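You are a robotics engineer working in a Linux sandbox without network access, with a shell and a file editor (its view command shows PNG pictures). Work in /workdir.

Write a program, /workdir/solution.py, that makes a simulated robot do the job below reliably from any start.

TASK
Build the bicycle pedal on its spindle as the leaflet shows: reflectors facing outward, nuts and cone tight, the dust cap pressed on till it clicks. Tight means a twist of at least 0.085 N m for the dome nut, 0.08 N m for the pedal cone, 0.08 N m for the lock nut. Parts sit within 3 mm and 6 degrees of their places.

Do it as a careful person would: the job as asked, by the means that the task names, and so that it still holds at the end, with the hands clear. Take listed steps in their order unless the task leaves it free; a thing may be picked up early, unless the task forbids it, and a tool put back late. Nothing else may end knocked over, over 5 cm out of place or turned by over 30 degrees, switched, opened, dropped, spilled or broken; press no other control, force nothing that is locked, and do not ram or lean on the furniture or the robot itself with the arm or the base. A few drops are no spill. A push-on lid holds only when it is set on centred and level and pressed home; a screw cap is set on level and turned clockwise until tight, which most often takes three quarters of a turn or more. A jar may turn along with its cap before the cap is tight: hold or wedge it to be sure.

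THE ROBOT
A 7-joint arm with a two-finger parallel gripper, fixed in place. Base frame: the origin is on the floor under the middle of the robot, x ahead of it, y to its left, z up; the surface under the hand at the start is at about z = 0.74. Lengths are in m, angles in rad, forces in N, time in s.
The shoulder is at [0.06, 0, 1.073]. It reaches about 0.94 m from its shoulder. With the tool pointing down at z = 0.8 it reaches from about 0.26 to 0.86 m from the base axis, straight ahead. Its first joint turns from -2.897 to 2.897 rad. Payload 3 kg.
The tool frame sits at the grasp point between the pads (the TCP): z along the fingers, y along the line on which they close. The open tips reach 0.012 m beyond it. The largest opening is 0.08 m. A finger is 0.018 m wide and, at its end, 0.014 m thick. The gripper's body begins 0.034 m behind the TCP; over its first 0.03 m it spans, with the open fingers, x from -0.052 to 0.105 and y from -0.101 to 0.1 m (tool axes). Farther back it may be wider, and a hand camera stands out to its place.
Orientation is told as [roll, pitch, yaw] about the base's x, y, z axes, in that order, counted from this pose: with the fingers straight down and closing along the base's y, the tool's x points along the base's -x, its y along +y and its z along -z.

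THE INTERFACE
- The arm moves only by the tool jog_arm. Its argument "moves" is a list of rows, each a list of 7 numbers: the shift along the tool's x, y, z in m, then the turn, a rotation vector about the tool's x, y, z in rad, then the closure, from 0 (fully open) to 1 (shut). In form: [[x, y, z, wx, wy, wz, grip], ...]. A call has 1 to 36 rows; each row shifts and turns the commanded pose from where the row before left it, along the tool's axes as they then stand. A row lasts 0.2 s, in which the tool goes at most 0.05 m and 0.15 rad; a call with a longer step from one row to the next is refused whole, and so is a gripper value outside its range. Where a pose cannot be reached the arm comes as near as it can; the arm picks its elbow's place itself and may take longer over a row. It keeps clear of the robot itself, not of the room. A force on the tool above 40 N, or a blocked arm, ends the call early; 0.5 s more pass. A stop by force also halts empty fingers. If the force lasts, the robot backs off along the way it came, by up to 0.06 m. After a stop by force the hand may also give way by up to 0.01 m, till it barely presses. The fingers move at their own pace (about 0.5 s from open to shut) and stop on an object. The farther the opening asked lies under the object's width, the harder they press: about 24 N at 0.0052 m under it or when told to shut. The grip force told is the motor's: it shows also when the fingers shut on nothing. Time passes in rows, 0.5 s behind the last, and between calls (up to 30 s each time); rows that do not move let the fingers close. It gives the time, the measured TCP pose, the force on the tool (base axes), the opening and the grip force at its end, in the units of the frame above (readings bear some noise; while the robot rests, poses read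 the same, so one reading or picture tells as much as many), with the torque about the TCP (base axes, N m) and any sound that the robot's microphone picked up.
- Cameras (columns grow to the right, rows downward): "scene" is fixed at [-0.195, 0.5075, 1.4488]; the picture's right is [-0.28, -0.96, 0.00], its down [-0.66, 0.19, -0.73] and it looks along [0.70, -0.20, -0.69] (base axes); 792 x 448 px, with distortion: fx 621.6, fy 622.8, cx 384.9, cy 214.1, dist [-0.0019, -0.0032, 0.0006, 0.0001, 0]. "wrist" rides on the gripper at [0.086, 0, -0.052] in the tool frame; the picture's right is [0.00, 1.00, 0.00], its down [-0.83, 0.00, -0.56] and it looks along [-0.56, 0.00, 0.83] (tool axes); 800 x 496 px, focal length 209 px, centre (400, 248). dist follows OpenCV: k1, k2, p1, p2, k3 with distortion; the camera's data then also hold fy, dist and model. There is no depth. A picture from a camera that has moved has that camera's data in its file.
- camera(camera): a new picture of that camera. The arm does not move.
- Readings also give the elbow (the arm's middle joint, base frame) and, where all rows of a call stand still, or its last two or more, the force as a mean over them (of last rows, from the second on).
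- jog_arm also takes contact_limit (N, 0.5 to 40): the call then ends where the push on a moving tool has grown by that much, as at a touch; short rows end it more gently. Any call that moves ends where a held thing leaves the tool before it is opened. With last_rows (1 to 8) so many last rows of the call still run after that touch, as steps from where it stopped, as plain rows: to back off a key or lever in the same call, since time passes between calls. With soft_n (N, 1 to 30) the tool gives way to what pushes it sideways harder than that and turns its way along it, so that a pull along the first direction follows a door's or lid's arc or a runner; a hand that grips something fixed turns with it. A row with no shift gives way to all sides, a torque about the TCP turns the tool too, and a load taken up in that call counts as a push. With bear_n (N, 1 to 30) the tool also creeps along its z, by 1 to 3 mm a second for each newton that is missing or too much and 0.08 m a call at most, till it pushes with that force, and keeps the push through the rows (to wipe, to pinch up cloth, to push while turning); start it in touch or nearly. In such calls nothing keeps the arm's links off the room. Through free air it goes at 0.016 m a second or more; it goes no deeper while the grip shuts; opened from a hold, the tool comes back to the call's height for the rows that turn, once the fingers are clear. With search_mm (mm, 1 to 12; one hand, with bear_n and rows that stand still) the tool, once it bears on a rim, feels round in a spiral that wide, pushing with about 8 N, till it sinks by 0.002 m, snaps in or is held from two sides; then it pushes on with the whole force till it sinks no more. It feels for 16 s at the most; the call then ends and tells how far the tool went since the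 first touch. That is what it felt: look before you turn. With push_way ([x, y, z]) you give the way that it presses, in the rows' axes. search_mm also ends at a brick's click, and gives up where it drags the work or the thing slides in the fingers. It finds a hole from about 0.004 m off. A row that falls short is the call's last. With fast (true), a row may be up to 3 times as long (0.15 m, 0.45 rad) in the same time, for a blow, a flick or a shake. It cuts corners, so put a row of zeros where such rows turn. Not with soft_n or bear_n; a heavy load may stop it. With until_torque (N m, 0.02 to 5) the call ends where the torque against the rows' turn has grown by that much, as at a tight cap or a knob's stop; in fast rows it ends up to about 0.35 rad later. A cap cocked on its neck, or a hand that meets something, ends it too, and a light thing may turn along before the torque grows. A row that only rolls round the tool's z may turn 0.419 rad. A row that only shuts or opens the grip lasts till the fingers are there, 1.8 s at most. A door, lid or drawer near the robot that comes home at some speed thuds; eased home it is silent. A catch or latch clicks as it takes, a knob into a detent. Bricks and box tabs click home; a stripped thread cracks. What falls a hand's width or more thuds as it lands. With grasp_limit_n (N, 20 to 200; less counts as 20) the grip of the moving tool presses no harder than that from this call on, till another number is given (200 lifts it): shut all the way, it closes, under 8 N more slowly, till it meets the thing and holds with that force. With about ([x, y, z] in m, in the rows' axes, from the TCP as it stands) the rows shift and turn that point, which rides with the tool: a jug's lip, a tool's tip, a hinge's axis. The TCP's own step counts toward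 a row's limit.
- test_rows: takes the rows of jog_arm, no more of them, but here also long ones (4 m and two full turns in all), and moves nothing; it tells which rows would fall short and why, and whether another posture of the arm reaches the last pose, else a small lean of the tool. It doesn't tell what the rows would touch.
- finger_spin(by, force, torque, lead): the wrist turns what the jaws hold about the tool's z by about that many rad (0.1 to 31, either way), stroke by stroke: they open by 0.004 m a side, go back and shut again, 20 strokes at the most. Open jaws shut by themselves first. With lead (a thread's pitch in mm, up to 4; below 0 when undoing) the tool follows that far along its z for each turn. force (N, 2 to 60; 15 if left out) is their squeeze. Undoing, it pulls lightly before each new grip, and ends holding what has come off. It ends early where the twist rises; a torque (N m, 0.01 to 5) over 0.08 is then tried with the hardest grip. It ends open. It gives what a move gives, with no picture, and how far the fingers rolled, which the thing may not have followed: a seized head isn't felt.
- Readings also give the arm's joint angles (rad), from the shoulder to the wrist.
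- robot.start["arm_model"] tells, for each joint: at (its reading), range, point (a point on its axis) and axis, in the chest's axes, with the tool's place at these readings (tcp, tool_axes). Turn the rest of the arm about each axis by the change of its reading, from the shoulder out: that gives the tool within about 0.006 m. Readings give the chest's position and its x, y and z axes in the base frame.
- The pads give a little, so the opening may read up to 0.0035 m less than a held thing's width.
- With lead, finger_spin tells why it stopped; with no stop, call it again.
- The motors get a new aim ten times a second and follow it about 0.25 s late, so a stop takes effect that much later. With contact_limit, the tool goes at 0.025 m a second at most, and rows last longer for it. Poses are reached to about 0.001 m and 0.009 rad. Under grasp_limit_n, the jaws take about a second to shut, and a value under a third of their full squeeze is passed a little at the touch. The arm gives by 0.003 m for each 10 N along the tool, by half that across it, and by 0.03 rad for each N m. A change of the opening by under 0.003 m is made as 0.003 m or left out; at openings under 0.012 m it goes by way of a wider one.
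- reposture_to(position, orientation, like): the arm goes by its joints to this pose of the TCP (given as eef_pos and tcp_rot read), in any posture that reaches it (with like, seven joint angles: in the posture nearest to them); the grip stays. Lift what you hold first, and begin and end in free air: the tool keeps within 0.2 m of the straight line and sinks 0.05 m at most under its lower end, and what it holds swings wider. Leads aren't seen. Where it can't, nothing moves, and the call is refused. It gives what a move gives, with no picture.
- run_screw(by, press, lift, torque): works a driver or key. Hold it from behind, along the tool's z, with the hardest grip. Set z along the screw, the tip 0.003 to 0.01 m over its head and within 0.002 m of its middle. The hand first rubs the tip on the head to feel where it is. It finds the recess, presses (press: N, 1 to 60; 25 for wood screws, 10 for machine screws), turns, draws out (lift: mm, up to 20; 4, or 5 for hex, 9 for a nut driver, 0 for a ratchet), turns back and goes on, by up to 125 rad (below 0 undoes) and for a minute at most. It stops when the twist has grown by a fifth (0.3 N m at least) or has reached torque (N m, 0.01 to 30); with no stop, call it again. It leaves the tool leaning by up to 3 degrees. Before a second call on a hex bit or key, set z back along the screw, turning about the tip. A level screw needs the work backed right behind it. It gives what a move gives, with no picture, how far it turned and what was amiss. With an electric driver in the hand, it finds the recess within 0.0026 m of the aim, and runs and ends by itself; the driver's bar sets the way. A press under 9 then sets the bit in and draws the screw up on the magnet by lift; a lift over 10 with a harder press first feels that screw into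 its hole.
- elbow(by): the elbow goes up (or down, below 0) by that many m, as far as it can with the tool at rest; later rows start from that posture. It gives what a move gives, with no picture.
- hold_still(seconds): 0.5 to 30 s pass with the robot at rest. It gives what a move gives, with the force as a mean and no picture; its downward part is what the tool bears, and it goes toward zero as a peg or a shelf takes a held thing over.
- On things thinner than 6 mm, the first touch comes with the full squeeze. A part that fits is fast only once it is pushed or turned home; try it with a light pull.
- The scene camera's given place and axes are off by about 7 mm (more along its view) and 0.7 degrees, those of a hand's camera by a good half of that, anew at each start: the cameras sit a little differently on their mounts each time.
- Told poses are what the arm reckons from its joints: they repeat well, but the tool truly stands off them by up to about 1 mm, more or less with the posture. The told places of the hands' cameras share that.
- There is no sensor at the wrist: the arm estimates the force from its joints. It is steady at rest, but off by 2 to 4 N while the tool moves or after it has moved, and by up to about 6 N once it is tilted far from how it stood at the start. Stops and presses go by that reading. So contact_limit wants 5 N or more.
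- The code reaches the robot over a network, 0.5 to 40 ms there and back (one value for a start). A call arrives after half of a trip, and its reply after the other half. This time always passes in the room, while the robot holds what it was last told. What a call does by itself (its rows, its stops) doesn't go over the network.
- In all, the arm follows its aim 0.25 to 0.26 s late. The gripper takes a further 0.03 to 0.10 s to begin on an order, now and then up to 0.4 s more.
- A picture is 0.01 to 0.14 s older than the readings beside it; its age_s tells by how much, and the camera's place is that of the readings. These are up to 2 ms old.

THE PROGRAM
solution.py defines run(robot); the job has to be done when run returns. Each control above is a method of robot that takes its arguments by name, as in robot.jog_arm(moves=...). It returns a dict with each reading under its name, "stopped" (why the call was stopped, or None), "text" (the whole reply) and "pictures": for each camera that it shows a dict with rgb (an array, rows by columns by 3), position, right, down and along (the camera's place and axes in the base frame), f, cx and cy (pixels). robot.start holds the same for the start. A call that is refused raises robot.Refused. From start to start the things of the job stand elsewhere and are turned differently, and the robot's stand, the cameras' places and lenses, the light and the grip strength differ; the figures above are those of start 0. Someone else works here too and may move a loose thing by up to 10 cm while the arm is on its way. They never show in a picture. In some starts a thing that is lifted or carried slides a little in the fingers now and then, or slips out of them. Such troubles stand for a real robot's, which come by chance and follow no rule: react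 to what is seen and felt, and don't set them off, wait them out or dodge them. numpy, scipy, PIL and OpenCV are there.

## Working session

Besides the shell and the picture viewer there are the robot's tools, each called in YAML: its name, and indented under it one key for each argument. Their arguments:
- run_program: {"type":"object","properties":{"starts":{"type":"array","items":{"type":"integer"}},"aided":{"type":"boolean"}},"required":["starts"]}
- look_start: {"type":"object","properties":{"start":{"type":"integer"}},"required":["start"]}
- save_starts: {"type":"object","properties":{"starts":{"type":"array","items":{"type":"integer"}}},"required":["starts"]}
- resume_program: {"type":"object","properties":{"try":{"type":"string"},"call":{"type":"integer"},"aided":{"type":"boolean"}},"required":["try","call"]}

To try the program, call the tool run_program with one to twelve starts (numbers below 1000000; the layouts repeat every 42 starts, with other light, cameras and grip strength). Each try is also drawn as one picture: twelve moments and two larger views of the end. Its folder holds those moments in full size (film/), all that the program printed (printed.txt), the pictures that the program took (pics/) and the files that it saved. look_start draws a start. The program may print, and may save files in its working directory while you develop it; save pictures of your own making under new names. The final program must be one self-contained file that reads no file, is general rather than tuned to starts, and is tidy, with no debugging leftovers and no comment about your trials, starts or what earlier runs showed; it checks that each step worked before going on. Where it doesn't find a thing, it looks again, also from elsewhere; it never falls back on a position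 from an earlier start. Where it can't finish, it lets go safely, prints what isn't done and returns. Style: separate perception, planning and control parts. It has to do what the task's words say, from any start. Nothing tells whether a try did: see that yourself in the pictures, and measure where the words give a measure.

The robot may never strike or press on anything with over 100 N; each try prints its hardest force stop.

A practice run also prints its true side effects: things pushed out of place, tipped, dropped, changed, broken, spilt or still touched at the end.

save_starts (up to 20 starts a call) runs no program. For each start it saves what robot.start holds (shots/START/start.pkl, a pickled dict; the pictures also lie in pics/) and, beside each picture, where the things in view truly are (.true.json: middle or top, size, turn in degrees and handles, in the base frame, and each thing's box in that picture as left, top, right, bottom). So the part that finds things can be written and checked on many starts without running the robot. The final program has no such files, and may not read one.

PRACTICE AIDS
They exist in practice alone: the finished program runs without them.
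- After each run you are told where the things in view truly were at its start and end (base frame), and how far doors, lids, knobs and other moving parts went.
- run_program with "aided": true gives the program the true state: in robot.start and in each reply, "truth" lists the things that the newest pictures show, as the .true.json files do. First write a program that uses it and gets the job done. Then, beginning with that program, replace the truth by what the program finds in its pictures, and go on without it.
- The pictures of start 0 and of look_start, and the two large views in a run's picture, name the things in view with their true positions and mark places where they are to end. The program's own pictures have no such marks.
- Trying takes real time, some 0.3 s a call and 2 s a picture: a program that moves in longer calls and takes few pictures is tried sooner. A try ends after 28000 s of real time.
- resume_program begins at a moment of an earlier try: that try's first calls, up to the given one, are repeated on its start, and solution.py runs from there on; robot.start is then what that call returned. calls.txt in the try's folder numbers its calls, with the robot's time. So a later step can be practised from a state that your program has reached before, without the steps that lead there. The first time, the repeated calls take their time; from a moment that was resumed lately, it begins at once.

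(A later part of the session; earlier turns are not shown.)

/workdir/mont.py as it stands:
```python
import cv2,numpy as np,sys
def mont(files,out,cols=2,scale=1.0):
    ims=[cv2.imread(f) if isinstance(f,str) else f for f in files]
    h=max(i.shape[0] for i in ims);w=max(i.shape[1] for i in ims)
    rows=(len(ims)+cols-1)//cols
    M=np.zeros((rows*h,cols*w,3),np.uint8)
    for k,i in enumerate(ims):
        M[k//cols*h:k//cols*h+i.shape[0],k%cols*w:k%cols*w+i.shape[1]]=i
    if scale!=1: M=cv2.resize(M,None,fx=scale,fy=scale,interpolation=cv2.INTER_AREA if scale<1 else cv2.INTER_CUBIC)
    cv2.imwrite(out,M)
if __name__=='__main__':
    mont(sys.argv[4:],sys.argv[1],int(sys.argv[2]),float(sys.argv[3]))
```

```bash
cd /workdir; cat > tmp/a.py <<'E'
import json,pickle,numpy as np,collections
P=['pedal ball race','pedal frame','rubber tread','pedal reflector','end plate','dome nut','pedal cone','lock nut','dust cap']
other=collections.Counter()
for s in range(44):
    t=json.load(open(f'shots/{s}/pics/000_scene.true.json'))['things']
    for x in t:
        if x['name'] not in P: other[x['name']]+=1
    t=[x for x in t if x['name'] in P]
    ep=[x for x in t if x['name']=='end plate'][0]
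    a=np.radians(ep['yaw']);R=np.array([[np.cos(a),np.sin(a)],[-np.sin(a),np.cos(a)]])
    print(s,len(t),' '.join('%s(%d,%d|%d)'%(x['name'].split()[-1][:3],*(R@(np.array(x['centre'][:2])-ep['centre'][:2])*1000),1000*np.hypot(x['centre'][0]-.06,x['centre'][1])) for x in t if x['name']!='end plate'))
print(other)
E
python3 tmp/a.py
```

```text
0 13 rac(92,2|547) rac(84,65|603) fra(-181,-113|390) tre(-222,-41|469) ref(-35,64|571) tre(-301,-60|473) ref(14,64|581) nut(-172,83|585) nut(19,280|793) con(92,-117|439) nut(-97,-26|474) cap(-263,19|538)
1 13 rac(92,2|503) rac(84,65|566) fra(-458,-94|705) tre(-422,56|776) ref(-35,63|584) tre(-275,4|639) ref(14,64|574) nut(-68,-137|407) nut(-105,92|633) con(-183,75|649) nut(-169,-100|492) cap(-166,-55|528)
2 13 rac(91,2|714) rac(84,65|776) fra(-260,-55|733) tre(-365,-105|745) ref(-35,64|782) tre(-191,64|817) ref(13,64|777) nut(8,-62|651) nut(115,155|868) con(-141,-72|672) nut(-91,152|878) cap(-189,-63|697)
3 13 rac(92,1|519) rac(85,64|580) fra(-403,47|682) tre(-140,123|645) ref(-34,64|573) tre(-126,-51|472) ref(15,64|573) nut(-152,215|738) nut(-171,-111|428) con(-331,61|654) nut(-113,185|702) cap(-259,-26|543)
4 13 rac(91,1|570) rac(85,65|633) fra(-280,-48|637) tre(-247,79|729) ref(-34,65|645) tre(-179,-58|575) ref(15,64|637) nut(-102,-21|579) nut(-260,-140|551) con(-220,134|767) nut(-118,-75|534) cap(-56,129|712)
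5 13 rac(92,3|512) rac(84,65|575) fra(-238,-47|639) tre(-295,36|739) ref(-35,65|614) tre(-118,107|689) ref(14,66|596) nut(65,-64|455) nut(-249,32|704) con(-258,-164|581) nut(-38,134|678) cap(-413,-70|761)
6 13 rac(92,2|680) rac(84,65|742) fra(-364,16|797) tre(-229,28|750) ref(-34,65|744) tre(-299,-90|672) ref(15,65|741) nut(195,-89|608) nut(-23,-139|539) con(-118,-66|627) nut(154,3|690) cap(-202,-199|530)
7 13 rac(91,2|651) rac(85,64|714) fra(-216,-128|675) tre(40,-159|512) ref(-34,65|748) tre(-110,-10|711) ref(15,64|732) nut(-165,23|768) nut(132,-133|510) con(159,88|726) nut(-1,-172|516) cap(-305,-3|828)
8 13 rac(91,2|552) rac(85,64|615) fra(-62,-203|397) tre(-308,-190|571) ref(-34,65|637) tre(-182,-21|616) ref(15,64|625) nut(-334,-76|666) nut(146,-55|493) con(59,-173|382) nut(37,-80|478) cap(-274,-94|611)
9 13 rac(92,2|560) rac(84,65|622) fra(-396,-241|731) tre(-237,-103|665) ref(-34,65|668) tre(-239,-49|702) ref(15,65|646) nut(-244,33|764) nut(-244,-233|597) con(58,-155|430) nut(129,-77|472) cap(-34,-208|444)
10 13 rac(92,1|657) rac(85,65|719) fra(-402,-20|768) tre(-385,111|871) ref(-34,65|721) tre(-243,-101|617) ref(15,65|718) nut(-57,-158|502) nut(-8,-99|554) con(-101,-94|574) nut(-256,-179|555) cap(-168,52|733)
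11 13 rac(91,1|664) rac(84,65|726) fra(-152,-73|599) tre(-390,-57|709) ref(-34,64|720) tre(-101,76|737) ref(15,64|720) nut(-383,73|819) nut(-107,14|677) con(-321,62|782) nut(-273,145|843) cap(-205,-161|531)
12 13 rac(91,1|562) rac(84,64|624) fra(-463,-62|712) tre(-278,-87|573) ref(-34,65|629) tre(-395,-68|660) ref(14,65|625) nut(-123,-186|409) nut(7,-98|461) con(-114,-79|506) nut(-152,-102|498) cap(-253,-21|616)
13 13 rac(92,2|660) rac(85,65|721) fra(-275,96|796) tre(-390,-77|693) ref(-35,64|716) tre(-106,-66|593) ref(15,64|716) nut(-3,122|774) nut(-203,-13|669) con(81,-77|579) nut(-36,-71|581) cap(-413,50|814)
14 13 rac(91,3|580) rac(84,65|642) fra(-358,-139|587) tre(-203,92|708) ref(-35,64|643) tre(-177,-134|488) ref(14,65|640) nut(-95,73|660) nut(-231,-61|578) con(118,-80|500) nut(17,-84|490) cap(-106,140|729)
15 13 rac(92,1|638) rac(86,64|695) fra(-291,133|744) tre(-99,198|793) ref(-33,64|667) tre(-354,-28|605) ref(15,64|676) nut(-203,134|731) nut(-250,64|668) con(54,-129|502) nut(-120,77|671) cap(-242,-26|577)
16 13 rac(91,2|650) rac(84,65|712) fra(-259,-52|680) tre(-195,180|870) ref(-34,65|720) tre(-374,-45|749) ref(15,65|714) nut(8,-200|451) nut(27,161|810) con(1,-151|500) nut(-128,-42|636) cap(-116,-110|568)
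17 13 rac(92,1|574) rac(85,64|637) fra(-279,-61|671) tre(64,-96|482) ref(-34,64|663) tre(-78,-152|480) ref(14,64|650) nut(156,-59|509) nut(23,193|774) con(-115,-209|453) nut(2,-150|447) cap(-311,-195|602)
18 13 rac(91,2|610) rac(84,65|670) fra(-312,85|745) tre(-285,-40|619) ref(-35,64|663) tre(-439,133|845) ref(14,65|664) nut(-1,-157|440) nut(-199,-112|518) con(-51,188|787) nut(109,-108|505) cap(-400,-25|689)
19 13 rac(91,2|608) rac(84,65|671) fra(-120,170|810) tre(27,-74|538) ref(-35,64|686) tre(-294,35|759) ref(14,65|678) nut(-230,-1|694) nut(-242,51|747) con(34,133|742) nut(66,-94|512) cap(-282,99|808)
20 13 rac(91,2|454) rac(84,65|510) fra(-219,-186|603) tre(-172,109|711) ref(-35,65|583) tre(-243,79|748) ref(14,64|550) nut(-30,146|642) nut(-47,305|783) con(-100,-109|524) nut(-100,167|703) cap(-325,-243|693)
21 13 rac(92,1|742) rac(84,65|804) fra(-176,40|798) tre(-394,-56|790) ref(-34,64|801) tre(25,-122|613) ref(15,64|800) nut(-145,-121|633) nut(71,-200|538) con(-88,-228|516) nut(80,-125|614) cap(-338,-153|678)
22 13 rac(91,1|711) rac(85,64|771) fra(-403,-200|610) tre(-452,93|887) ref(-34,64|760) tre(-292,2|740) ref(15,65|763) nut(-54,-75|619) nut(-269,-225|520) con(-173,76|782) nut(-34,136|832) cap(-179,-175|536)
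23 13 rac(92,2|544) rac(84,65|603) fra(-349,-25|565) tre(-180,-93|438) ref(-35,64|583) tre(-313,109|672) ref(14,65|589) nut(-236,84|624) nut(-144,-30|493) con(28,-100|428) nut(-61,-64|452) cap(-410,59|670)
24 13 rac(92,1|540) rac(85,64|598) fra(-87,-121|386) tre(-346,125|682) ref(-34,64|574) tre(-340,48|610) ref(15,64|581) nut(11,-146|374) nut(-127,150|659) con(-343,-37|534) nut(-249,22|553) cap(-156,-54|457)
25 13 rac(91,1|680) rac(84,64|742) fra(-313,-18|742) tre(-446,-166|699) ref(-35,64|743) tre(-143,55|752) ref(14,64|741) nut(-77,-83|602) nut(-105,-137|555) con(58,-237|439) nut(-68,-185|500) cap(-326,-116|664)
26 13 rac(91,1|638) rac(85,64|697) fra(-241,-79|556) tre(-133,-181|434) ref(-34,65|679) tre(-35,-97|517) ref(15,65|684) nut(-312,-59|600) nut(-225,51|679) con(97,-84|557) nut(8,-167|454) cap(-428,-98|620)
27 13 rac(91,2|675) rac(84,65|738) fra(-379,17|806) tre(-252,140|862) ref(-35,65|739) tre(-261,-59|682) ref(14,65|736) nut(-161,91|788) nut(-47,-85|592) con(27,208|879) nut(101,-63|610) cap(-248,-168|580)
28 13 rac(91,1|748) rac(85,64|808) fra(-8,-169|561) tre(-98,-173|551) ref(-35,64|791) tre(-400,34|820) ref(15,64|796) nut(-225,84|820) nut(-127,-90|635) con(-90,102|827) nut(-184,-94|637) cap(-306,26|781)
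29 13 rac(91,2|564) rac(85,65|625) fra(-352,-39|639) tre(-200,-24|578) ref(-35,65|625) tre(-254,201|808) ref(15,65|622) nut(-137,114|691) nut(-241,24|639) con(50,146|704) nut(141,145|712) cap(-250,-129|508)
30 13 rac(91,1|623) rac(84,65|687) fra(-318,-22|745) tre(-212,-115|608) ref(-35,65|704) tre(-138,49|721) ref(14,64|694) nut(68,-123|500) nut(-110,-76|594) con(-89,-140|527) nut(-257,-26|707) cap(-444,-61|800)
31 13 rac(91,2|553) rac(84,64|613) fra(-281,188|762) tre(-280,-46|543) ref(-35,64|600) tre(-372,120|735) ref(14,64|602) nut(-59,-130|405) nut(-204,-50|511) con(136,141|700) nut(-139,-37|507) cap(-393,-51|598)
32 13 rac(92,2|468) rac(84,65|532) fra(-409,-268|613) tre(-188,-143|480) ref(-35,65|564) tre(-89,-150|404) ref(14,65|548) nut(-309,-75|616) nut(-213,-194|468) con(151,-100|358) nut(-192,144|705) cap(-357,9|708)
33 13 rac(91,1|510) rac(84,64|571) fra(90,-106|413) tre(-101,-150|506) ref(-35,65|626) tre(-194,143|781) ref(14,64|600) nut(-208,184|822) nut(111,261|750) con(46,188|700) nut(-36,-139|465) cap(-265,-57|693)
34 13 rac(91,1|583) rac(84,65|641) fra(-321,-9|573) tre(-218,-23|531) ref(-34,65|615) tre(-406,-22|597) ref(15,65|623) nut(-139,161|706) nut(-239,170|726) con(-11,-131|425) nut(25,-96|469) cap(-300,80|651)
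35 13 rac(92,1|536) rac(84,64|600) fra(-266,-78|635) tre(-451,58|865) ref(-34,65|632) tre(-500,-191|762) ref(15,64|616) nut(7,-168|399) nut(50,-100|447) con(-151,-177|484) nut(-190,40|680) cap(-331,20|752)
36 13 rac(91,2|720) rac(85,65|723) fra(-381,139|324) tre(-54,215|639) ref(-35,65|606) tre(-182,63|463) ref(14,65|654) nut(-33,-95|591) nut(-160,100|496) con(-185,194|515) nut(-86,-52|538) cap(-143,236|573)
37 13 rac(91,1|662) rac(85,64|722) fra(-443,-29|713) tre(-301,-23|657) ref(-34,65|706) tre(-216,-75|582) ref(15,65|711) nut(-235,224|880) nut(-235,100|758) con(-157,110|755) nut(-65,203|843) cap(-279,-102|575)
38 13 rac(92,2|605) rac(84,64|666) fra(-291,-33|653) tre(-324,-118|600) ref(-35,64|668) tre(-211,131|771) ref(14,65|665) nut(10,134|735) nut(-173,-110|531) con(5,-151|449) nut(51,-65|535) cap(-105,-69|548)
39 13 rac(92,2|654) rac(85,65|715) fra(-252,118|799) tre(-79,170|817) ref(-34,65|709) tre(-436,120|874) ref(15,65|709) nut(107,-152|505) nut(-245,-82|607) con(4,-126|516) nut(-121,95|747) cap(-262,16|706)
40 13 rac(92,2|646) rac(84,64|706) fra(-431,-22|706) tre(-175,-68|568) ref(-35,64|690) tre(-289,-70|599) ref(14,64|694) nut(33,-134|500) nut(-265,14|671) con(-170,-185|453) nut(-43,-62|563) cap(-232,-74|576)
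41 13 rac(92,0|574) rac(85,63|636) fra(-190,-23|610) tre(-1,264|840) ref(-34,65|647) tre(-278,-35|641) ref(15,64|640) nut(-114,5|607) nut(-307,51|731) con(-61,177|762) nut(41,186|760) cap(-177,145|761)
42 13 rac(92,2|547) rac(84,65|603) fra(-181,-113|390) tre(-222,-41|469) ref(-35,64|571) tre(-301,-60|473) ref(14,64|581) nut(-172,83|585) nut(19,280|793) con(92,-117|439) nut(-97,-26|474) cap(-263,19|538)
43 13 rac(92,2|503) rac(84,65|566) fra(-458,-94|705) tre(-422,56|776) ref(-35,63|584) tre(-275,4|639) ref(14,64|574) nut(-68,-137|407) nut(-105,92|633) con(-183,75|649) nut(-169,-100|492) cap(-166,-55|528)
Counter({'pedal parts board': 18, 'pawl': 5, 'hub ball race': 4, 'snap ring': 4, 'bell dome': 3, 'bell striker': 2, 'pedal leaflet': 1, 'bell parts board': 1, 'sprocket': 1})
```

```bash
cd /workdir; cat > tmp/a.py <<'E'
import json,pickle,numpy as np,collections
seen=set()
for s in range(44):
  for c in ('scene','wrist'):
    t=json.load(open(f'shots/{s}/pics/000_{c}.true.json'))['things']
    ep=[x for x in t if x['name']=='end plate']
    for x in t:
        if (x['name'] in('pedal leaflet',) or x['name'] not in seen or (x['name']=='pedal parts board' and s<8)) :
            seen.add(x['name']); print(s,c,x, ep and (ep[0]['centre'],ep[0]['yaw']))
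E
python3 tmp/a.py
```

```text
0 scene {'name': 'pedal ball race', 'centre': [0.576, 0.184, 0.762], 'size': [0.019, 0.019, 0.005], 'yaw': -47.0, 'tilt': 0, 'foot_top_z': [0.76, 0.765], 'box': [438, 169, 449, 178]} ([0.511, 0.25, 0.764], -47.0)
0 scene {'name': 'pedal frame', 'centre': [0.304, 0.305, 0.782], 'size': [0.088, 0.031, 0.084], 'yaw': -97.0, 'tilt': 0, 'foot_top_z': [0.74, 0.824], 'box': [396, 273, 460, 329]} ([0.511, 0.25, 0.764], -47.0)
0 scene {'name': 'rubber tread', 'centre': [0.329, 0.385, 0.774], 'size': [0.027, 0.024, 0.068], 'yaw': -30.0, 'tilt': 0, 'foot_top_z': [0.74, 0.808], 'box': [355, 277, 378, 326]} ([0.511, 0.25, 0.764], -47.0)
0 scene {'name': 'pedal reflector', 'centre': [0.534, 0.32, 0.779], 'size': [0.006, 0.016, 0.059], 'yaw': 133.0, 'tilt': 0, 'foot_top_z': [0.75, 0.809], 'box': [370, 180, 379, 205]} ([0.511, 0.25, 0.764], -47.0)
0 scene {'name': 'end plate', 'centre': [0.511, 0.25, 0.764], 'size': [0.088, 0.031, 0.004], 'yaw': -47.0, 'tilt': 0, 'foot_top_z': [0.762, 0.766], 'box': [401, 186, 437, 223]} ([0.511, 0.25, 0.764], -47.0)
0 scene {'name': 'dome nut', 'centre': [0.454, 0.433, 0.747], 'size': [0.014, 0.014, 0.015], 'yaw': 7.0, 'tilt': 0, 'foot_top_z': [0.74, 0.755], 'box': [312, 253, 321, 265]} ([0.511, 0.25, 0.764], -47.0)
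0 scene {'name': 'pedal cone', 'centre': [0.488, 0.102, 0.745], 'size': [0.02, 0.02, 0.01], 'yaw': -85.0, 'tilt': 0, 'foot_top_z': [0.74, 0.75], 'box': [500, 199, 513, 211]} ([0.511, 0.25, 0.764], -47.0)
0 scene {'name': 'lock nut', 'centre': [0.425, 0.303, 0.744], 'size': [0.016, 0.014, 0.008], 'yaw': -33.0, 'tilt': 0, 'foot_top_z': [0.74, 0.748], 'box': [398, 250, 408, 261]} ([0.511, 0.25, 0.764], -47.0)
0 scene {'name': 'dust cap', 'centre': [0.346, 0.456, 0.757], 'size': [0.03, 0.03, 0.035], 'yaw': 115.0, 'tilt': 0, 'foot_top_z': [0.74, 0.775], 'box': [303, 297, 326, 328]} ([0.511, 0.25, 0.764], -47.0)
0 scene {'name': 'hub ball race', 'centre': [0.11, 0.647, 0.762], 'size': [0.024, 0.024, 0.005], 'yaw': -45.0, 'tilt': 0, 'foot_top_z': [0.76, 0.765]} ([0.511, 0.25, 0.764], -47.0)
0 scene {'name': 'pawl', 'centre': [0.079, 0.616, 0.757], 'size': [0.012, 0.005, 0.014], 'yaw': -45.0, 'tilt': 0, 'foot_top_z': [0.75, 0.764]} ([0.511, 0.25, 0.764], -47.0)
0 scene {'name': 'snap ring', 'centre': [0.156, 0.689, 0.762], 'size': [0.044, 0.044, 0.005], 'yaw': -45.0, 'tilt': 0, 'foot_top_z': [0.76, 0.765]} ([0.511, 0.25, 0.764], -47.0)
4 scene {'name': 'pedal parts board', 'centre': [0.451, 0.457, 0.753], 'size': [0.184, 0.124, 0.026], 'yaw': -46.0, 'tilt': 0, 'foot_top_z': [0.74, 0.766], 'box': [304, 199, 414, 276]} ([0.408, 0.458, 0.764], -46.0)
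4 wrist {'name': 'pedal parts board', 'centre': [0.451, 0.457, 0.753], 'size': [0.184, 0.124, 0.026], 'yaw': -46.0, 'tilt': 0, 'foot_top_z': [0.74, 0.766], 'box': [383, 189, 474, 269]} ([0.408, 0.458, 0.764], -46.0)
6 scene {'name': 'pedal parts board', 'centre': [0.56, -0.499, 0.753], 'size': [0.184, 0.124, 0.026], 'yaw': -135.0, 'tilt': 0, 'foot_top_z': [0.74, 0.766], 'box': [341, 107, 456, 219]} ([0.56, -0.456, 0.764], -135.0)
6 wrist {'name': 'pedal parts board', 'centre': [0.56, -0.499, 0.753], 'size': [0.184, 0.124, 0.026], 'yaw': -135.0, 'tilt': 0, 'foot_top_z': [0.74, 0.766], 'box': [235, 221, 340, 302]} ([0.56, -0.456, 0.764], -135.0)
8 scene {'name': 'pedal leaflet', 'centre': [0.531, 0.661, 0.873], 'size': [0.42, 0.193, 0.265], 'yaw': -40.0, 'tilt': 0, 'foot_top_z': [0.74, 1.005], 'box': [473, 39, 763, 361]} ([0.416, 0.439, 0.764], -53.0)
8 wrist {'name': 'pedal leaflet', 'centre': [0.531, 0.661, 0.873], 'size': [0.42, 0.193, 0.265], 'yaw': -40.0, 'tilt': 0, 'foot_top_z': [0.74, 1.005], 'box': [407, 143, 790, 407]} ([0.416, 0.439, 0.764], -53.0)
12 scene {'name': 'bell dome', 'centre': [0.776, 0.112, 0.754], 'size': [0.058, 0.058, 0.028], 'yaw': -45.0, 'tilt': 0, 'foot_top_z': [0.74, 0.769], 'box': [527, 128, 555, 149]} ([0.436, 0.416, 0.764], -47.0)
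33 scene {'name': 'bell striker', 'centre': [0.71, 0.334, 0.759], 'size': [0.044, 0.016, 0.018], 'yaw': 35.0, 'tilt': 0, 'foot_top_z': [0.75, 0.768], 'box': [396, 104, 412, 114]} ([0.282, 0.505, 0.764], -56.0)
33 scene {'name': 'bell parts board', 'centre': [0.741, 0.303, 0.75], 'size': [0.14, 0.06, 0.02], 'yaw': -45.0, 'tilt': 0, 'foot_top_z': [0.74, 0.76], 'box': [389, 86, 431, 125]} ([0.282, 0.505, 0.764], -56.0)
36 scene {'name': 'sprocket', 'centre': [-0.06, 0.468, 0.762], 'size': [0.057, 0.058, 0.005], 'yaw': 10.0, 'tilt': 0, 'foot_top_z': [0.76, 0.765], 'box': [321, 167, 343, 179]} ([0.563, 0.378, 0.764], 30.0)
```

```bash
cd /workdir; cat > explib.py <<'E'
import numpy as np, time, os, json
from scipy.spatial.transform import Rotation as Rot
R0 = np.diag([-1.0, 1.0, -1.0])
CAM_T = np.array([0.086, 0, -0.052])
CAM_R = np.array([[0, 1, 0], [-0.8275, 0, -0.5615], [-0.5615, 0, 0.8275]]).T
def rpy(r): return Rot.from_euler('xyz', r).as_matrix() @ R0
def down(yaw, tilt=0.0):
    return Rot.from_euler('z', yaw).as_matrix() @ Rot.from_euler('y', -tilt).as_matrix() @ R0
class Arm:
    def __init__(s, robot):
        s.r = robot; s.take(robot.start); s.grip = 0.0 if s.last['finger_gap']>0.078 else 1.0
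    def take(s, d):
        s.last = d; s.p = np.array(d['eef_pos']); s.R = rpy(d['tcp_rot']); return d
    def rows(s, p, R, step=0.045, turn=0.14, grip=None, p0=None, R0_=None):
        p0 = s.p if p0 is None else p0; Ra = s.R if R0_ is None else R0_
        w = Rot.from_matrix(Ra.T @ R).as_rotvec(); d = np.array(p) - p0
        n = max(1, int(np.ceil(max(np.linalg.norm(d) / step, np.linalg.norm(w) / turn))))
        out = []
        for i in range(n):
            Ri = Ra @ Rot.from_rotvec(w * i / n).as_matrix()
            out.append([*map(float,Ri.T @ d / n), *map(float,w / n), float(s.grip if grip is None else grip)])
        return out
    def go(s, p, R=None, step=0.045, grip=None, **kw):
        if grip is not None: s.grip = grip
        rows = s.rows(p, s.R if R is None else R, step)
        for i in range(0, len(rows), 36):
            d = s.take(s.r.jog_arm(moves=rows[i:i + 36], **kw))
            if d['stopped']: print('STOP', d['stopped']); break
        return d
    def snap(s, cam='wrist'):
        return s.r.camera(camera=cam)
def cam_pose(pos, along, yaw):
    """tool pose for a camera at pos, looking with given depression angle along heading yaw"""
    R = down(yaw, np.radians(55.84) - along)
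    return np.array(pos) - R @ CAM_T, R
E
cat > body.py <<'E'
def run(robot):
    print(os.getcwd(), os.listdir('.'), os.path.exists('/workdir/explib.py'))
    a = Arm(robot)
    print([k for k in dir(robot) if not k.startswith('_')])
    c = np.array([0.531,0.661,0.873]); yaw=np.radians(50)
    n = np.array([-np.cos(yaw)*np.cos(.55), -np.sin(yaw)*np.cos(.55), np.sin(.55)])
    side = np.array([np.sin(yaw), -np.cos(yaw), 0]); up=np.cross(side,-n); up*=np.sign(up[2])
    for u,v,dist in [(0,0.03,0.22),(-0.13,0.08,0.15),(0,0.08,0.15),(0.13,0.08,0.15),(0.13,0.0,0.15),(0,0,0.15),(-0.13,0,0.15)]:
        p,R = cam_pose(c+n*dist+side*u+up*v, 0.55, yaw)
        d=a.go(p,R)
        print(np.round(p,4), d['text'], list(d['pictures']))
        d=a.snap(); print(d['text'], d.keys())
E
cat explib.py body.py > solution.py
```

```text
(no output)
```

run_program:
  starts: [8]
  aided: true

```text
start 8: the program ran to its end; ended at 10 s after 14 calls; force stops 0; side effects: none; picture: runs/005_start8/film.png
truly, at the start (base frame, m): pedal ball race middle [0.473, 0.367, 0.762], turned -53.0 degrees; pedal ball race middle [0.519, 0.41, 0.762], turned -53.0 degrees; pedal frame middle [0.216, 0.366, 0.782], turned 83.0 degrees; rubber tread middle [0.078, 0.571, 0.774], turned -62.0 degrees; pedal reflector middle [0.448, 0.506, 0.779], turned 127.0 degrees; rubber tread middle [0.289, 0.572, 0.774], turned -135.0 degrees; pedal reflector middle [0.477, 0.466, 0.779], turned -53.0 degrees; end plate middle [0.416, 0.439, 0.764], turned -53.0 degrees; dome nut middle [0.154, 0.66, 0.747], turned 131.0 degrees; dome nut middle [0.46, 0.289, 0.747], turned 20.0 degrees; pedal cone middle [0.313, 0.287, 0.745], turned -141.0 degrees; lock nut middle [0.374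, 0.361, 0.744], turned 143.0 degrees; dust cap middle [0.175, 0.601, 0.757], turned -64.0 degrees; pedal parts board middle [0.458, 0.433, 0.753], turned -53.0 degrees; pedal leaflet middle [0.531, 0.661, 0.873], turned -40.0 degrees
truly, at the end (base frame, m): pedal ball race middle [0.473, 0.367, 0.762], turned -53.0 degrees; pedal ball race middle [0.519, 0.41, 0.762], turned -53.0 degrees; pedal frame middle [0.216, 0.366, 0.782], turned 83.0 degrees; rubber tread middle [0.078, 0.571, 0.774], turned -62.0 degrees; pedal reflector middle [0.448, 0.506, 0.779], turned 127.0 degrees; rubber tread middle [0.289, 0.572, 0.774], turned -135.0 degrees; pedal reflector middle [0.477, 0.466, 0.779], turned -53.0 degrees; end plate middle [0.416, 0.439, 0.764], turned -53.0 degrees; dome nut middle [0.154, 0.66, 0.747], turned 131.0 degrees; dome nut middle [0.46, 0.289, 0.747], turned 20.0 degrees; pedal cone middle [0.313, 0.287, 0.745], turned -141.0 degrees; lock nut middle [0.374, 0.361, 0.744], turned 143.0 degrees; dust cap middle [0.175, 0.601, 0.757], turned -64.0 degrees; pedal leaflet middle [0.531, 0.661, 0.873], turned -40.0 degrees; pedal parts board middle [0.458, 0.433, 0.753], turned -53.0 degrees; snap ring middle [0.05, 0.795, 0.762], turned -45.0 degrees
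finger_gap: 0.0799
grasp_force: 0.0
joint angles: [0.897, 0.759, 0.086, 1.246, -0.14, 0.712, 0.161]
elbow: [0.2269, 0.221, 1.2461]
joints allow a turn about the tool's z of: [2.269, -4.014]
chest position: [-0.0001, -0.0001, 1.0728]
chest axes: [[1.0, -0.0001, 0.0], [0.0001, 1.0, 0.0001], [0.0, -0.0001, 1.0]] []
taken dict_keys(['stopped', 'text', 'taken', 'truth', 'pictures'])
[0.6394 0.5879 1.0076] time: 6.5
eef_pos: [0.6399, 0.5866, 1.0074]
tcp_rot: [0.003, -0.422, 0.871]
wrist_force: [-0.5, 1.2, 0.3]
moment: [-0.11, 0.17, -0.11]
finger_gap: 0.0799
grasp_force: 0.1
joint angles: [0.696, 0.761, 0.129, 1.244, -0.066, 0.721, -0.059]
elbow: [0.2661, 0.186, 1.2449]
joints allow a turn about the tool's z of: [2.443, -3.84]
chest position: [0.0, -0.0001, 1.0728]
chest axes: [[1.0, -0.0002, 0.0], [0.0002, 1.0, 0.0001], [0.0, -0.0001, 1.0]] []
taken dict_keys(['stopped', 'text', 'taken', 'truth', 'pictures'])
[0.6125 0.5559 0.9394] time: 8.1
eef_pos: [0.6126, 0.556, 0.9395]
tcp_rot: [0.003, -0.422, 0.871]
wrist_force: [-1.4, 0.7, 1.2]
moment: [-0.04, 0.09, -0.14]
finger_gap: 0.0799
grasp_force: 0.1
joint angles: [0.698, 0.696, 0.103, 1.539, -0.042, 0.49, -0.075]
elbow: [0.2579, 0.177, 1.263]
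joints allow a turn about the tool's z of: [2.618, -4.014]
chest position: [-0.0001, 0.0, 1.0728]
chest axes: [[1.0, 0.0, 0.0], [0.0, 1.0, 0.0], [0.0, 0.0, 1.0]] []
taken dict_keys(['stopped', 'text', 'taken', 'truth', 'pictures'])
[0.5129 0.6395 0.9394] time: 9.3
eef_pos: [0.5145, 0.6386, 0.9391]
tcp_rot: [-0.002, -0.43, 0.871]
wrist_force: [0.9, -0.7, 1.3]
moment: [0.14, 0.35, 0.06]
finger_gap: 0.0799
grasp_force: 0.1
joint angles: [0.923, 0.693, 0.037, 1.545, -0.124, 0.48, 0.175]
elbow: [0.2181, 0.213, 1.2638]
joints allow a turn about the tool's z of: [2.443, -4.189]
chest position: [0.0, 0.0, 1.0728]
chest axes: [[1.0, 0.0001, -0.0001], [-0.0001, 1.0, 0.0], [0.0001, 0.0, 1.0]] []
taken dict_keys(['stopped', 'text', 'taken', 'truth', 'pictures'])
[0.4134 0.723  0.9394] time: 10.4
eef_pos: [0.4121, 0.7232, 0.9389]
tcp_rot: [0.002, -0.419, 0.876]
wrist_force: [-0.2, 1.7, -0.3]
moment: [-0.01, 0.08, -0.1]
finger_gap: 0.0799
grasp_force: 0.2
joint angles: [1.129, 0.766, -0.003, 1.405, -0.183, 0.571, 0.386]
elbow: [0.179, 0.2522, 1.2429]
joints allow a turn about the tool's z of: [2.094, -4.363]
chest position: [0.0, 0.0, 1.0728]
chest axes: [[1.0, 0.0, -0.0001], [0.0, 1.0, -0.0001], [0.0001, 0.0001, 1.0]] []
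taken dict_keys(['stopped', 'text', 'taken', 'truth', 'pictures'])
```

```bash
cd /workdir; ls -R runs/005_start8; head -30 runs/005_start8/printed.txt; cat runs/005_start8/calls.txt | cut -c1-200
```

```text
runs/005_start8:
calls.txt
film
film.png
pics
printed.txt
solution.py

runs/005_start8/film:
00_0s.png
01_0s.png
02_5s.png
03_5s.png
04_5s.png
05_5s.png
06_10s.png
07_10s.png
08_10s.png
09_10s.png
10_10s.png
11_10s.png

runs/005_start8/pics:
000_scene.json
000_scene.png
000_wrist.json
000_wrist.png
002_wrist.json
002_wrist.png
004_wrist.json
004_wrist.png
007_wrist.json
007_wrist.png
009_wrist.json
009_wrist.png
011_wrist.json
011_wrist.png
013_wrist.json
013_wrist.png
016_wrist.json
016_wrist.png
/workdir/runs/005_start8 ['.link', 'solution.py', 'printed.txt', 'pics'] True
['Refused', 'start']
[0.4847 0.6058 1.0016] time: 1.9
eef_pos: [0.485, 0.6056, 1.002]
tcp_rot: [0.004, -0.422, 0.876]
wrist_force: [-0.4, 1.3, 0.6]
moment: [0.08, 0.08, -0.1]
finger_gap: 0.0799
grasp_force: 0.1
joint angles: [0.894, 0.473, 0.073, 1.735, -0.126, 0.517, 0.171]
elbow: [0.1909, 0.1729, 1.3169]
joints allow a turn about the tool's z of: [2.443, -4.189]
chest position: [-0.0002, 0.0, 1.0728]
chest axes: [[1.0, 0.0, 0.0001], [0.0, 1.0, 0.0], [-0.0001, 0.0, 1.0]] []
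taken dict_keys(['stopped', 'text', 'taken', 'truth', 'pictures'])
[0.4402 0.7551 1.0076] time: 3.3
eef_pos: [0.4405, 0.7552, 1.0069]
tcp_rot: [-0.008, -0.426, 0.872]
wrist_force: [-0.5, 0.9, 0.1]
moment: [-0.09, 0.13, -0.13]
finger_gap: 0.0799
grasp_force: 0.1
joint angles: [1.091, 0.862, 0.047, 1.059, -0.197, 0.815, 0.349]
elbow: [0.1919, 0.262, 1.2159]
joints allow a turn about the tool's z of: [1.92, -4.189]
chest position: [-0.0001, 0.0, 1.0728]
chest axes: [[1.0, 0.0001, 0.0], [-0.0001, 1.0, 0.0], [0.0, 0.0, 1.0]] []
taken dict_keys(['stopped', 'text', 'taken', 'truth', 'pictures'])
[0.5398 0.6715 1.0076] time: 5.2
eef_pos: [0.5386, 0.6732, 1.0072]
1 1.9 s jog_arm
2 2.0 s camera
3 3.3 s jog_arm
4 3.3 s camera
5 5.2 s jog_arm
6 5.2 s camera
7 6.5 s jog_arm
8 6.5 s camera
9 8.1 s jog_arm
10 8.2 s camera
11 9.3 s jog_arm
12 9.3 s camera
13 10.4 s jog_arm
14 10.4 s camera
```

```bash
cd /workdir; python3 - <<'E'
import cv2
from mont import mont
ims=[cv2.rotate(cv2.imread(f'runs/005_start8/pics/{k}_wrist.png'),cv2.ROTATE_180) for k in ['002','004','007','009','011','013','016']]
mont([i[130:,100:700] for i in ims[1:4]],'tmp/m1.png',1,2.0)
mont([i[130:,100:700] for i in ims[4:]],'tmp/m2.png',1,2.0)
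mont([ims[0]],'tmp/m0.png',1,2.0)
E
```

```text
(no output)
```

View /workdir/tmp/m1.png

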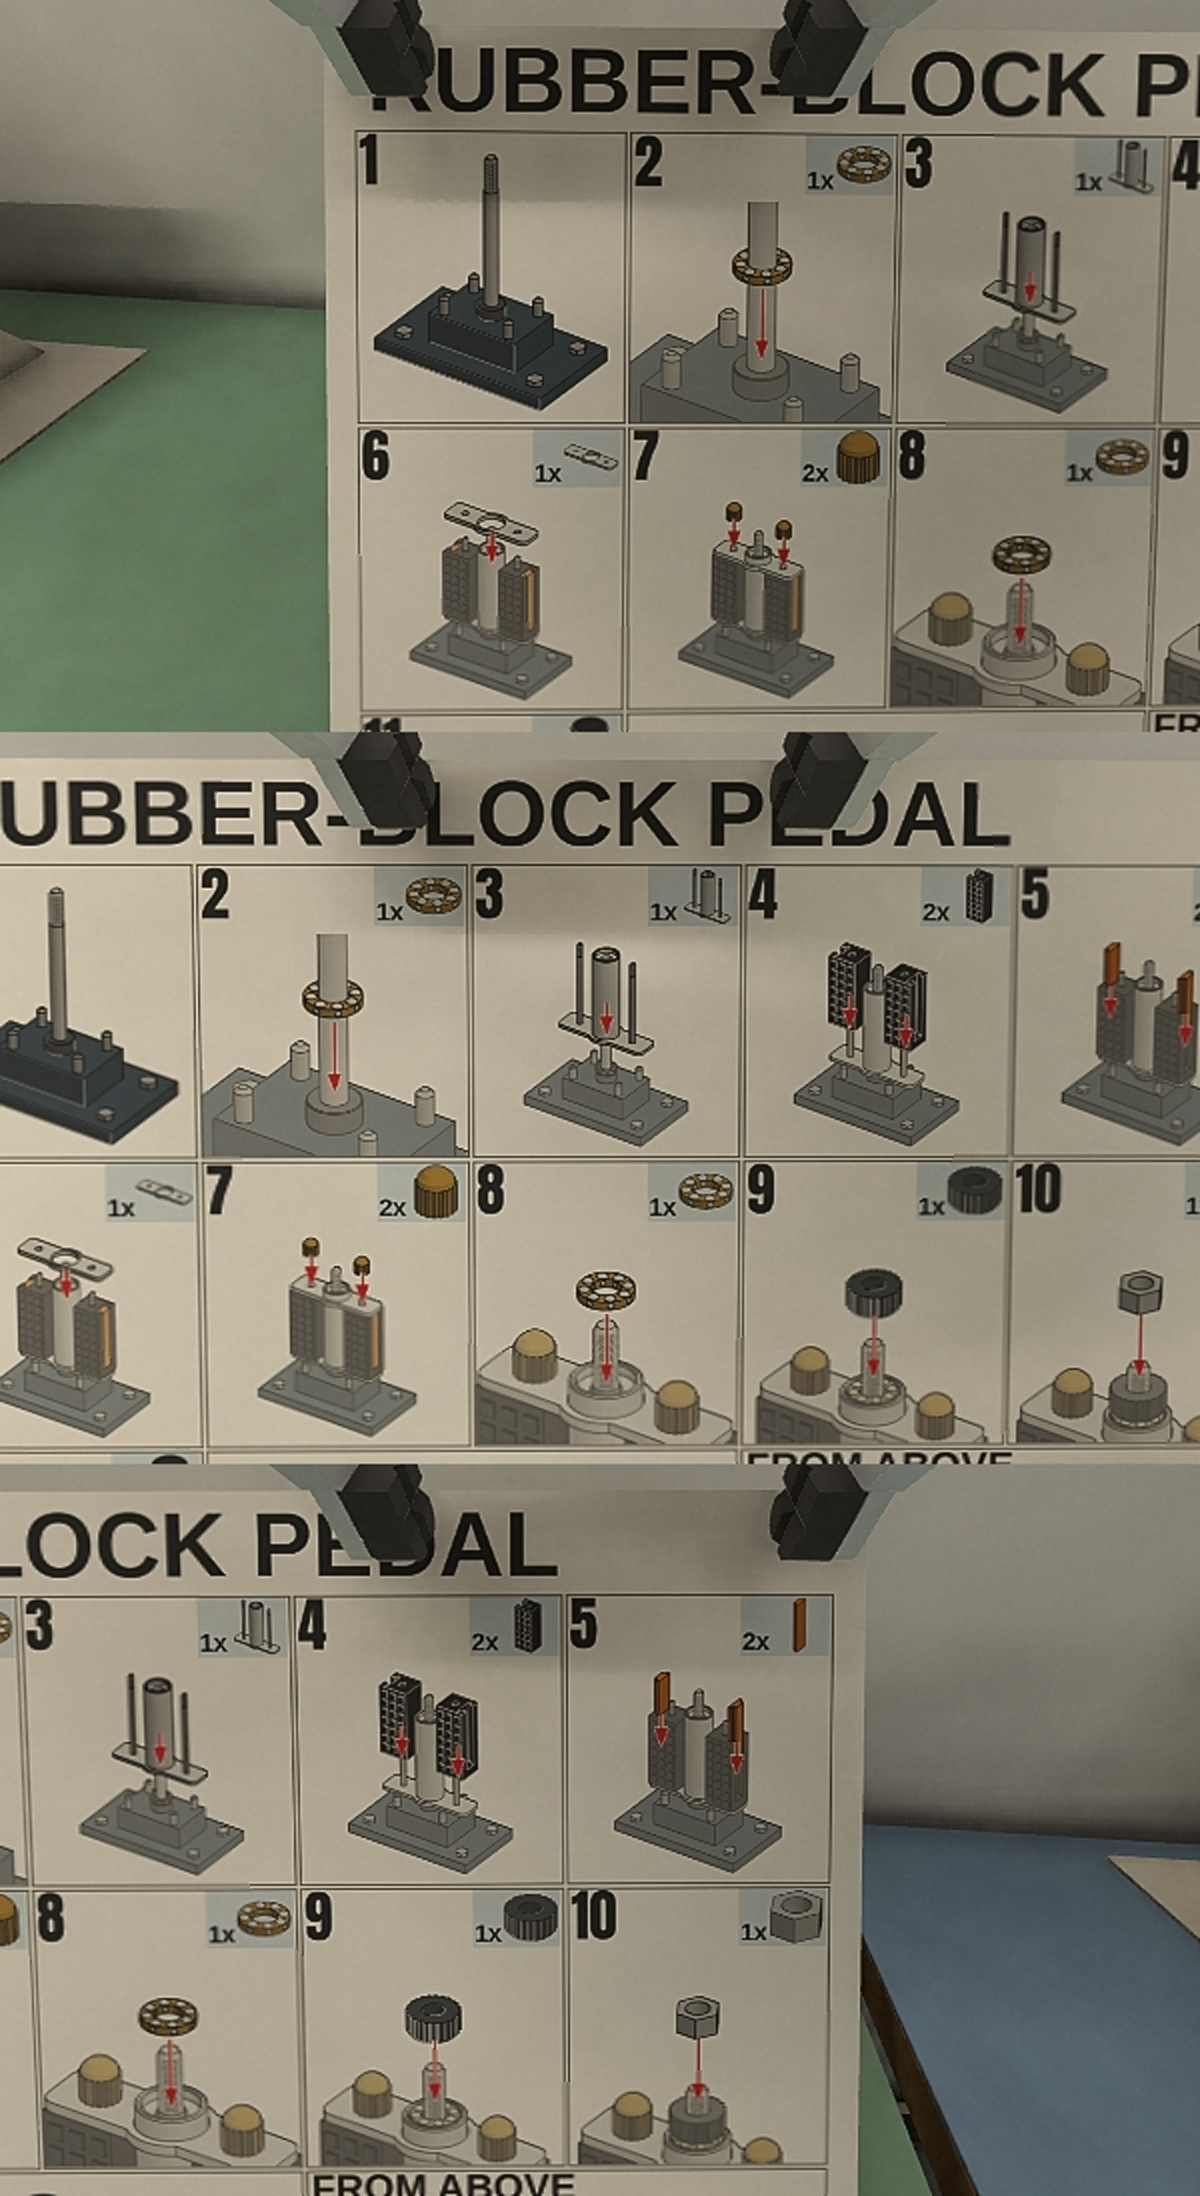

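View /workdir/tmp/m2.png

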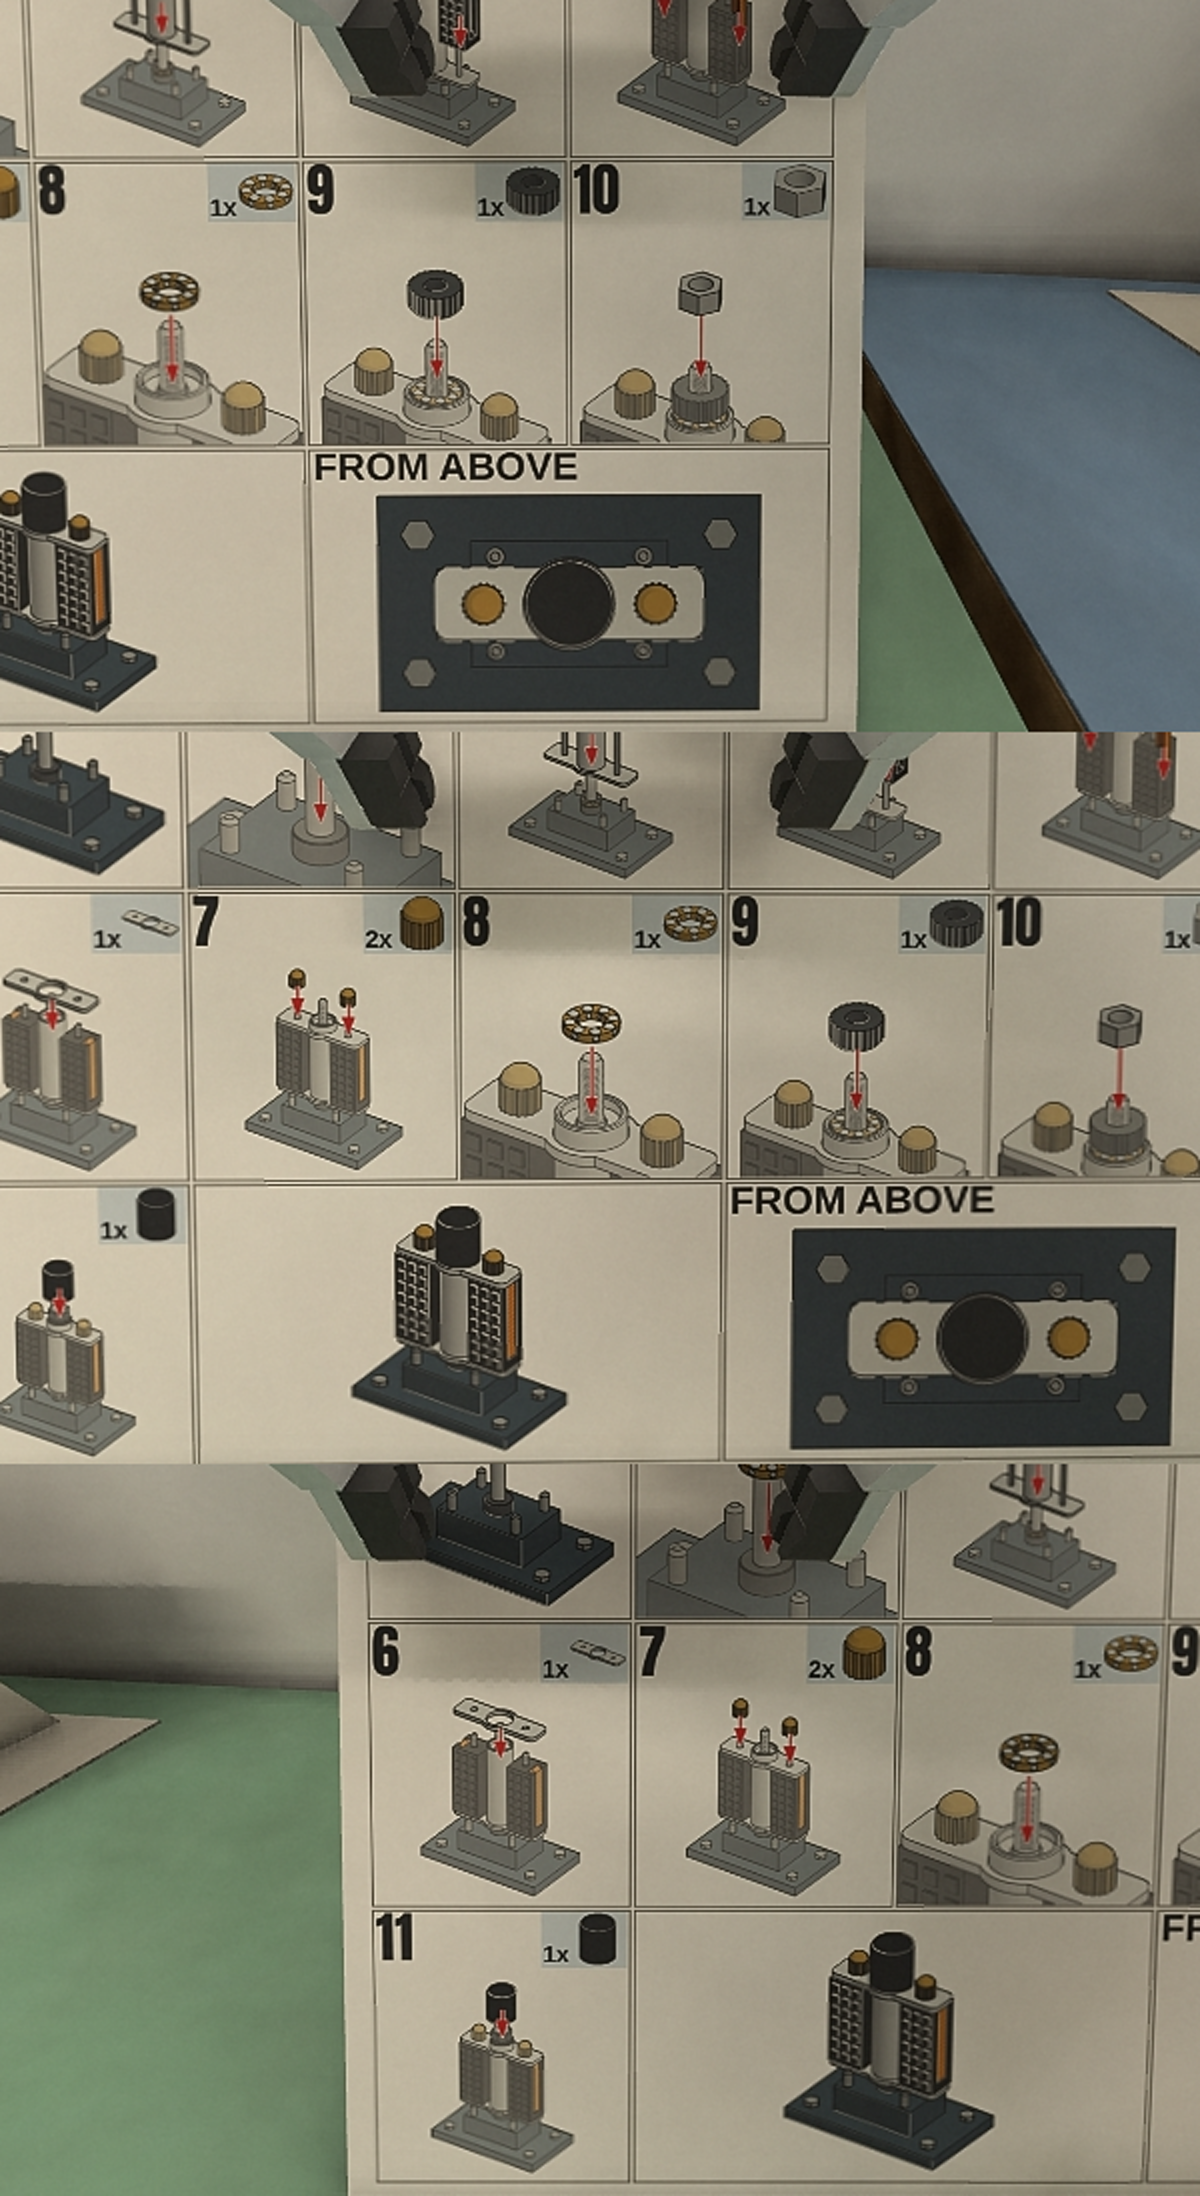

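```bash
cd /workdir; cat >> explib.py <<'E'
import pickle
SHOTS=[]
def keep(a, tag):
    d=a.snap(); p=dict(d['pictures']['wrist']); p['tag']=tag; p['read']={k:v for k,v in a.last.items() if k not in('pictures','truth')}; p['truth']=d.get('truth')
    SHOTS.append(p); return p
def dump(): pickle.dump(SHOTS,open('shots.pkl','wb'))
def truth(robot,name):
    t=robot.start['truth']; t=t['things'] if isinstance(t,dict) else t
    return [x for x in t if x['name']==name]
E
python3 - <<'E'
import pickle,numpy as np
d=pickle.load(open('shots/8/start.pkl','rb'))['pictures']['scene']
for (u,v,z) in [(412,247,.748),(412,195,.87)]:
    r=d['along']+d['right']*(u-d['cx'])/d['f']+d['down']*(v-d['cy'])/d['f']
    print(d['position']+r*(z-d['position'][2])/r[2])
E
cat > body.py <<'E'
def run(robot):
    a = Arm(robot)
    print(robot.start['truth'])
    c = np.array([0.325,0.53,0.0])
    def view(c,z,yaw,back,tag,tilt=0):
        yaw=np.radians(yaw); h=np.array([np.cos(yaw),np.sin(yaw),0])
        p=np.array([c[0],c[1],z])+h*back
        if a.p[2]<0.89 : a.go([*a.p[:2],0.9])
        a.go([p[0],p[1],max(z,0.9)],down(yaw,tilt))
        a.go(p,down(yaw,tilt)); keep(a,tag)
    for yaw in (-50,0,50,100,150):
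        view(c,0.90,yaw,0.02,'stand')
    view(c,0.90,50,0.086,'stand')
    view(c,0.90,100,0.086,'stand')
    for yaw in (-20,50,120):
        view([0.458,0.433],0.835,yaw,0.02,'tray')
    view([0.458,0.433],0.835,37,0.086,'tray')
    view([0.216,0.366],0.845,0,0.03,'frame')
    view([0.216,0.366],0.845,60,0.086,'frame')
    view([0.216,0.366],0.845,90,0.03,'frame')
    view([0.078,0.571],0.83,28,0.03,'tread')
    view([0.078,0.571],0.83,118,0.03,'tread')
    view([0.078,0.571],0.83,118,0.086,'tread')
    view([0.078,0.571],0.83,208,0.03,'tread')
    view([0.46,0.289],0.765,30,0.0,'dome')
    view([0.313,0.287],0.765,0,0.0,'cone')
    view([0.374,0.361],0.765,20,0.0,'lock')
    view([0.175,0.601],0.79,50,0.0,'cap')
    a.go([*a.p[:2],0.9])
    dump()
E
cat explib.py body.py > solution.py
```

```text
[0.29558711 0.49703356 0.748     ]
[0.2883219  0.50151576 0.87      ]
```

```bash
cd /workdir; sed -i 's/0.325,0.53,0.0/0.295,0.497,0.0/' body.py; cat explib.py body.py > solution.py
```

```text
(no output)
```

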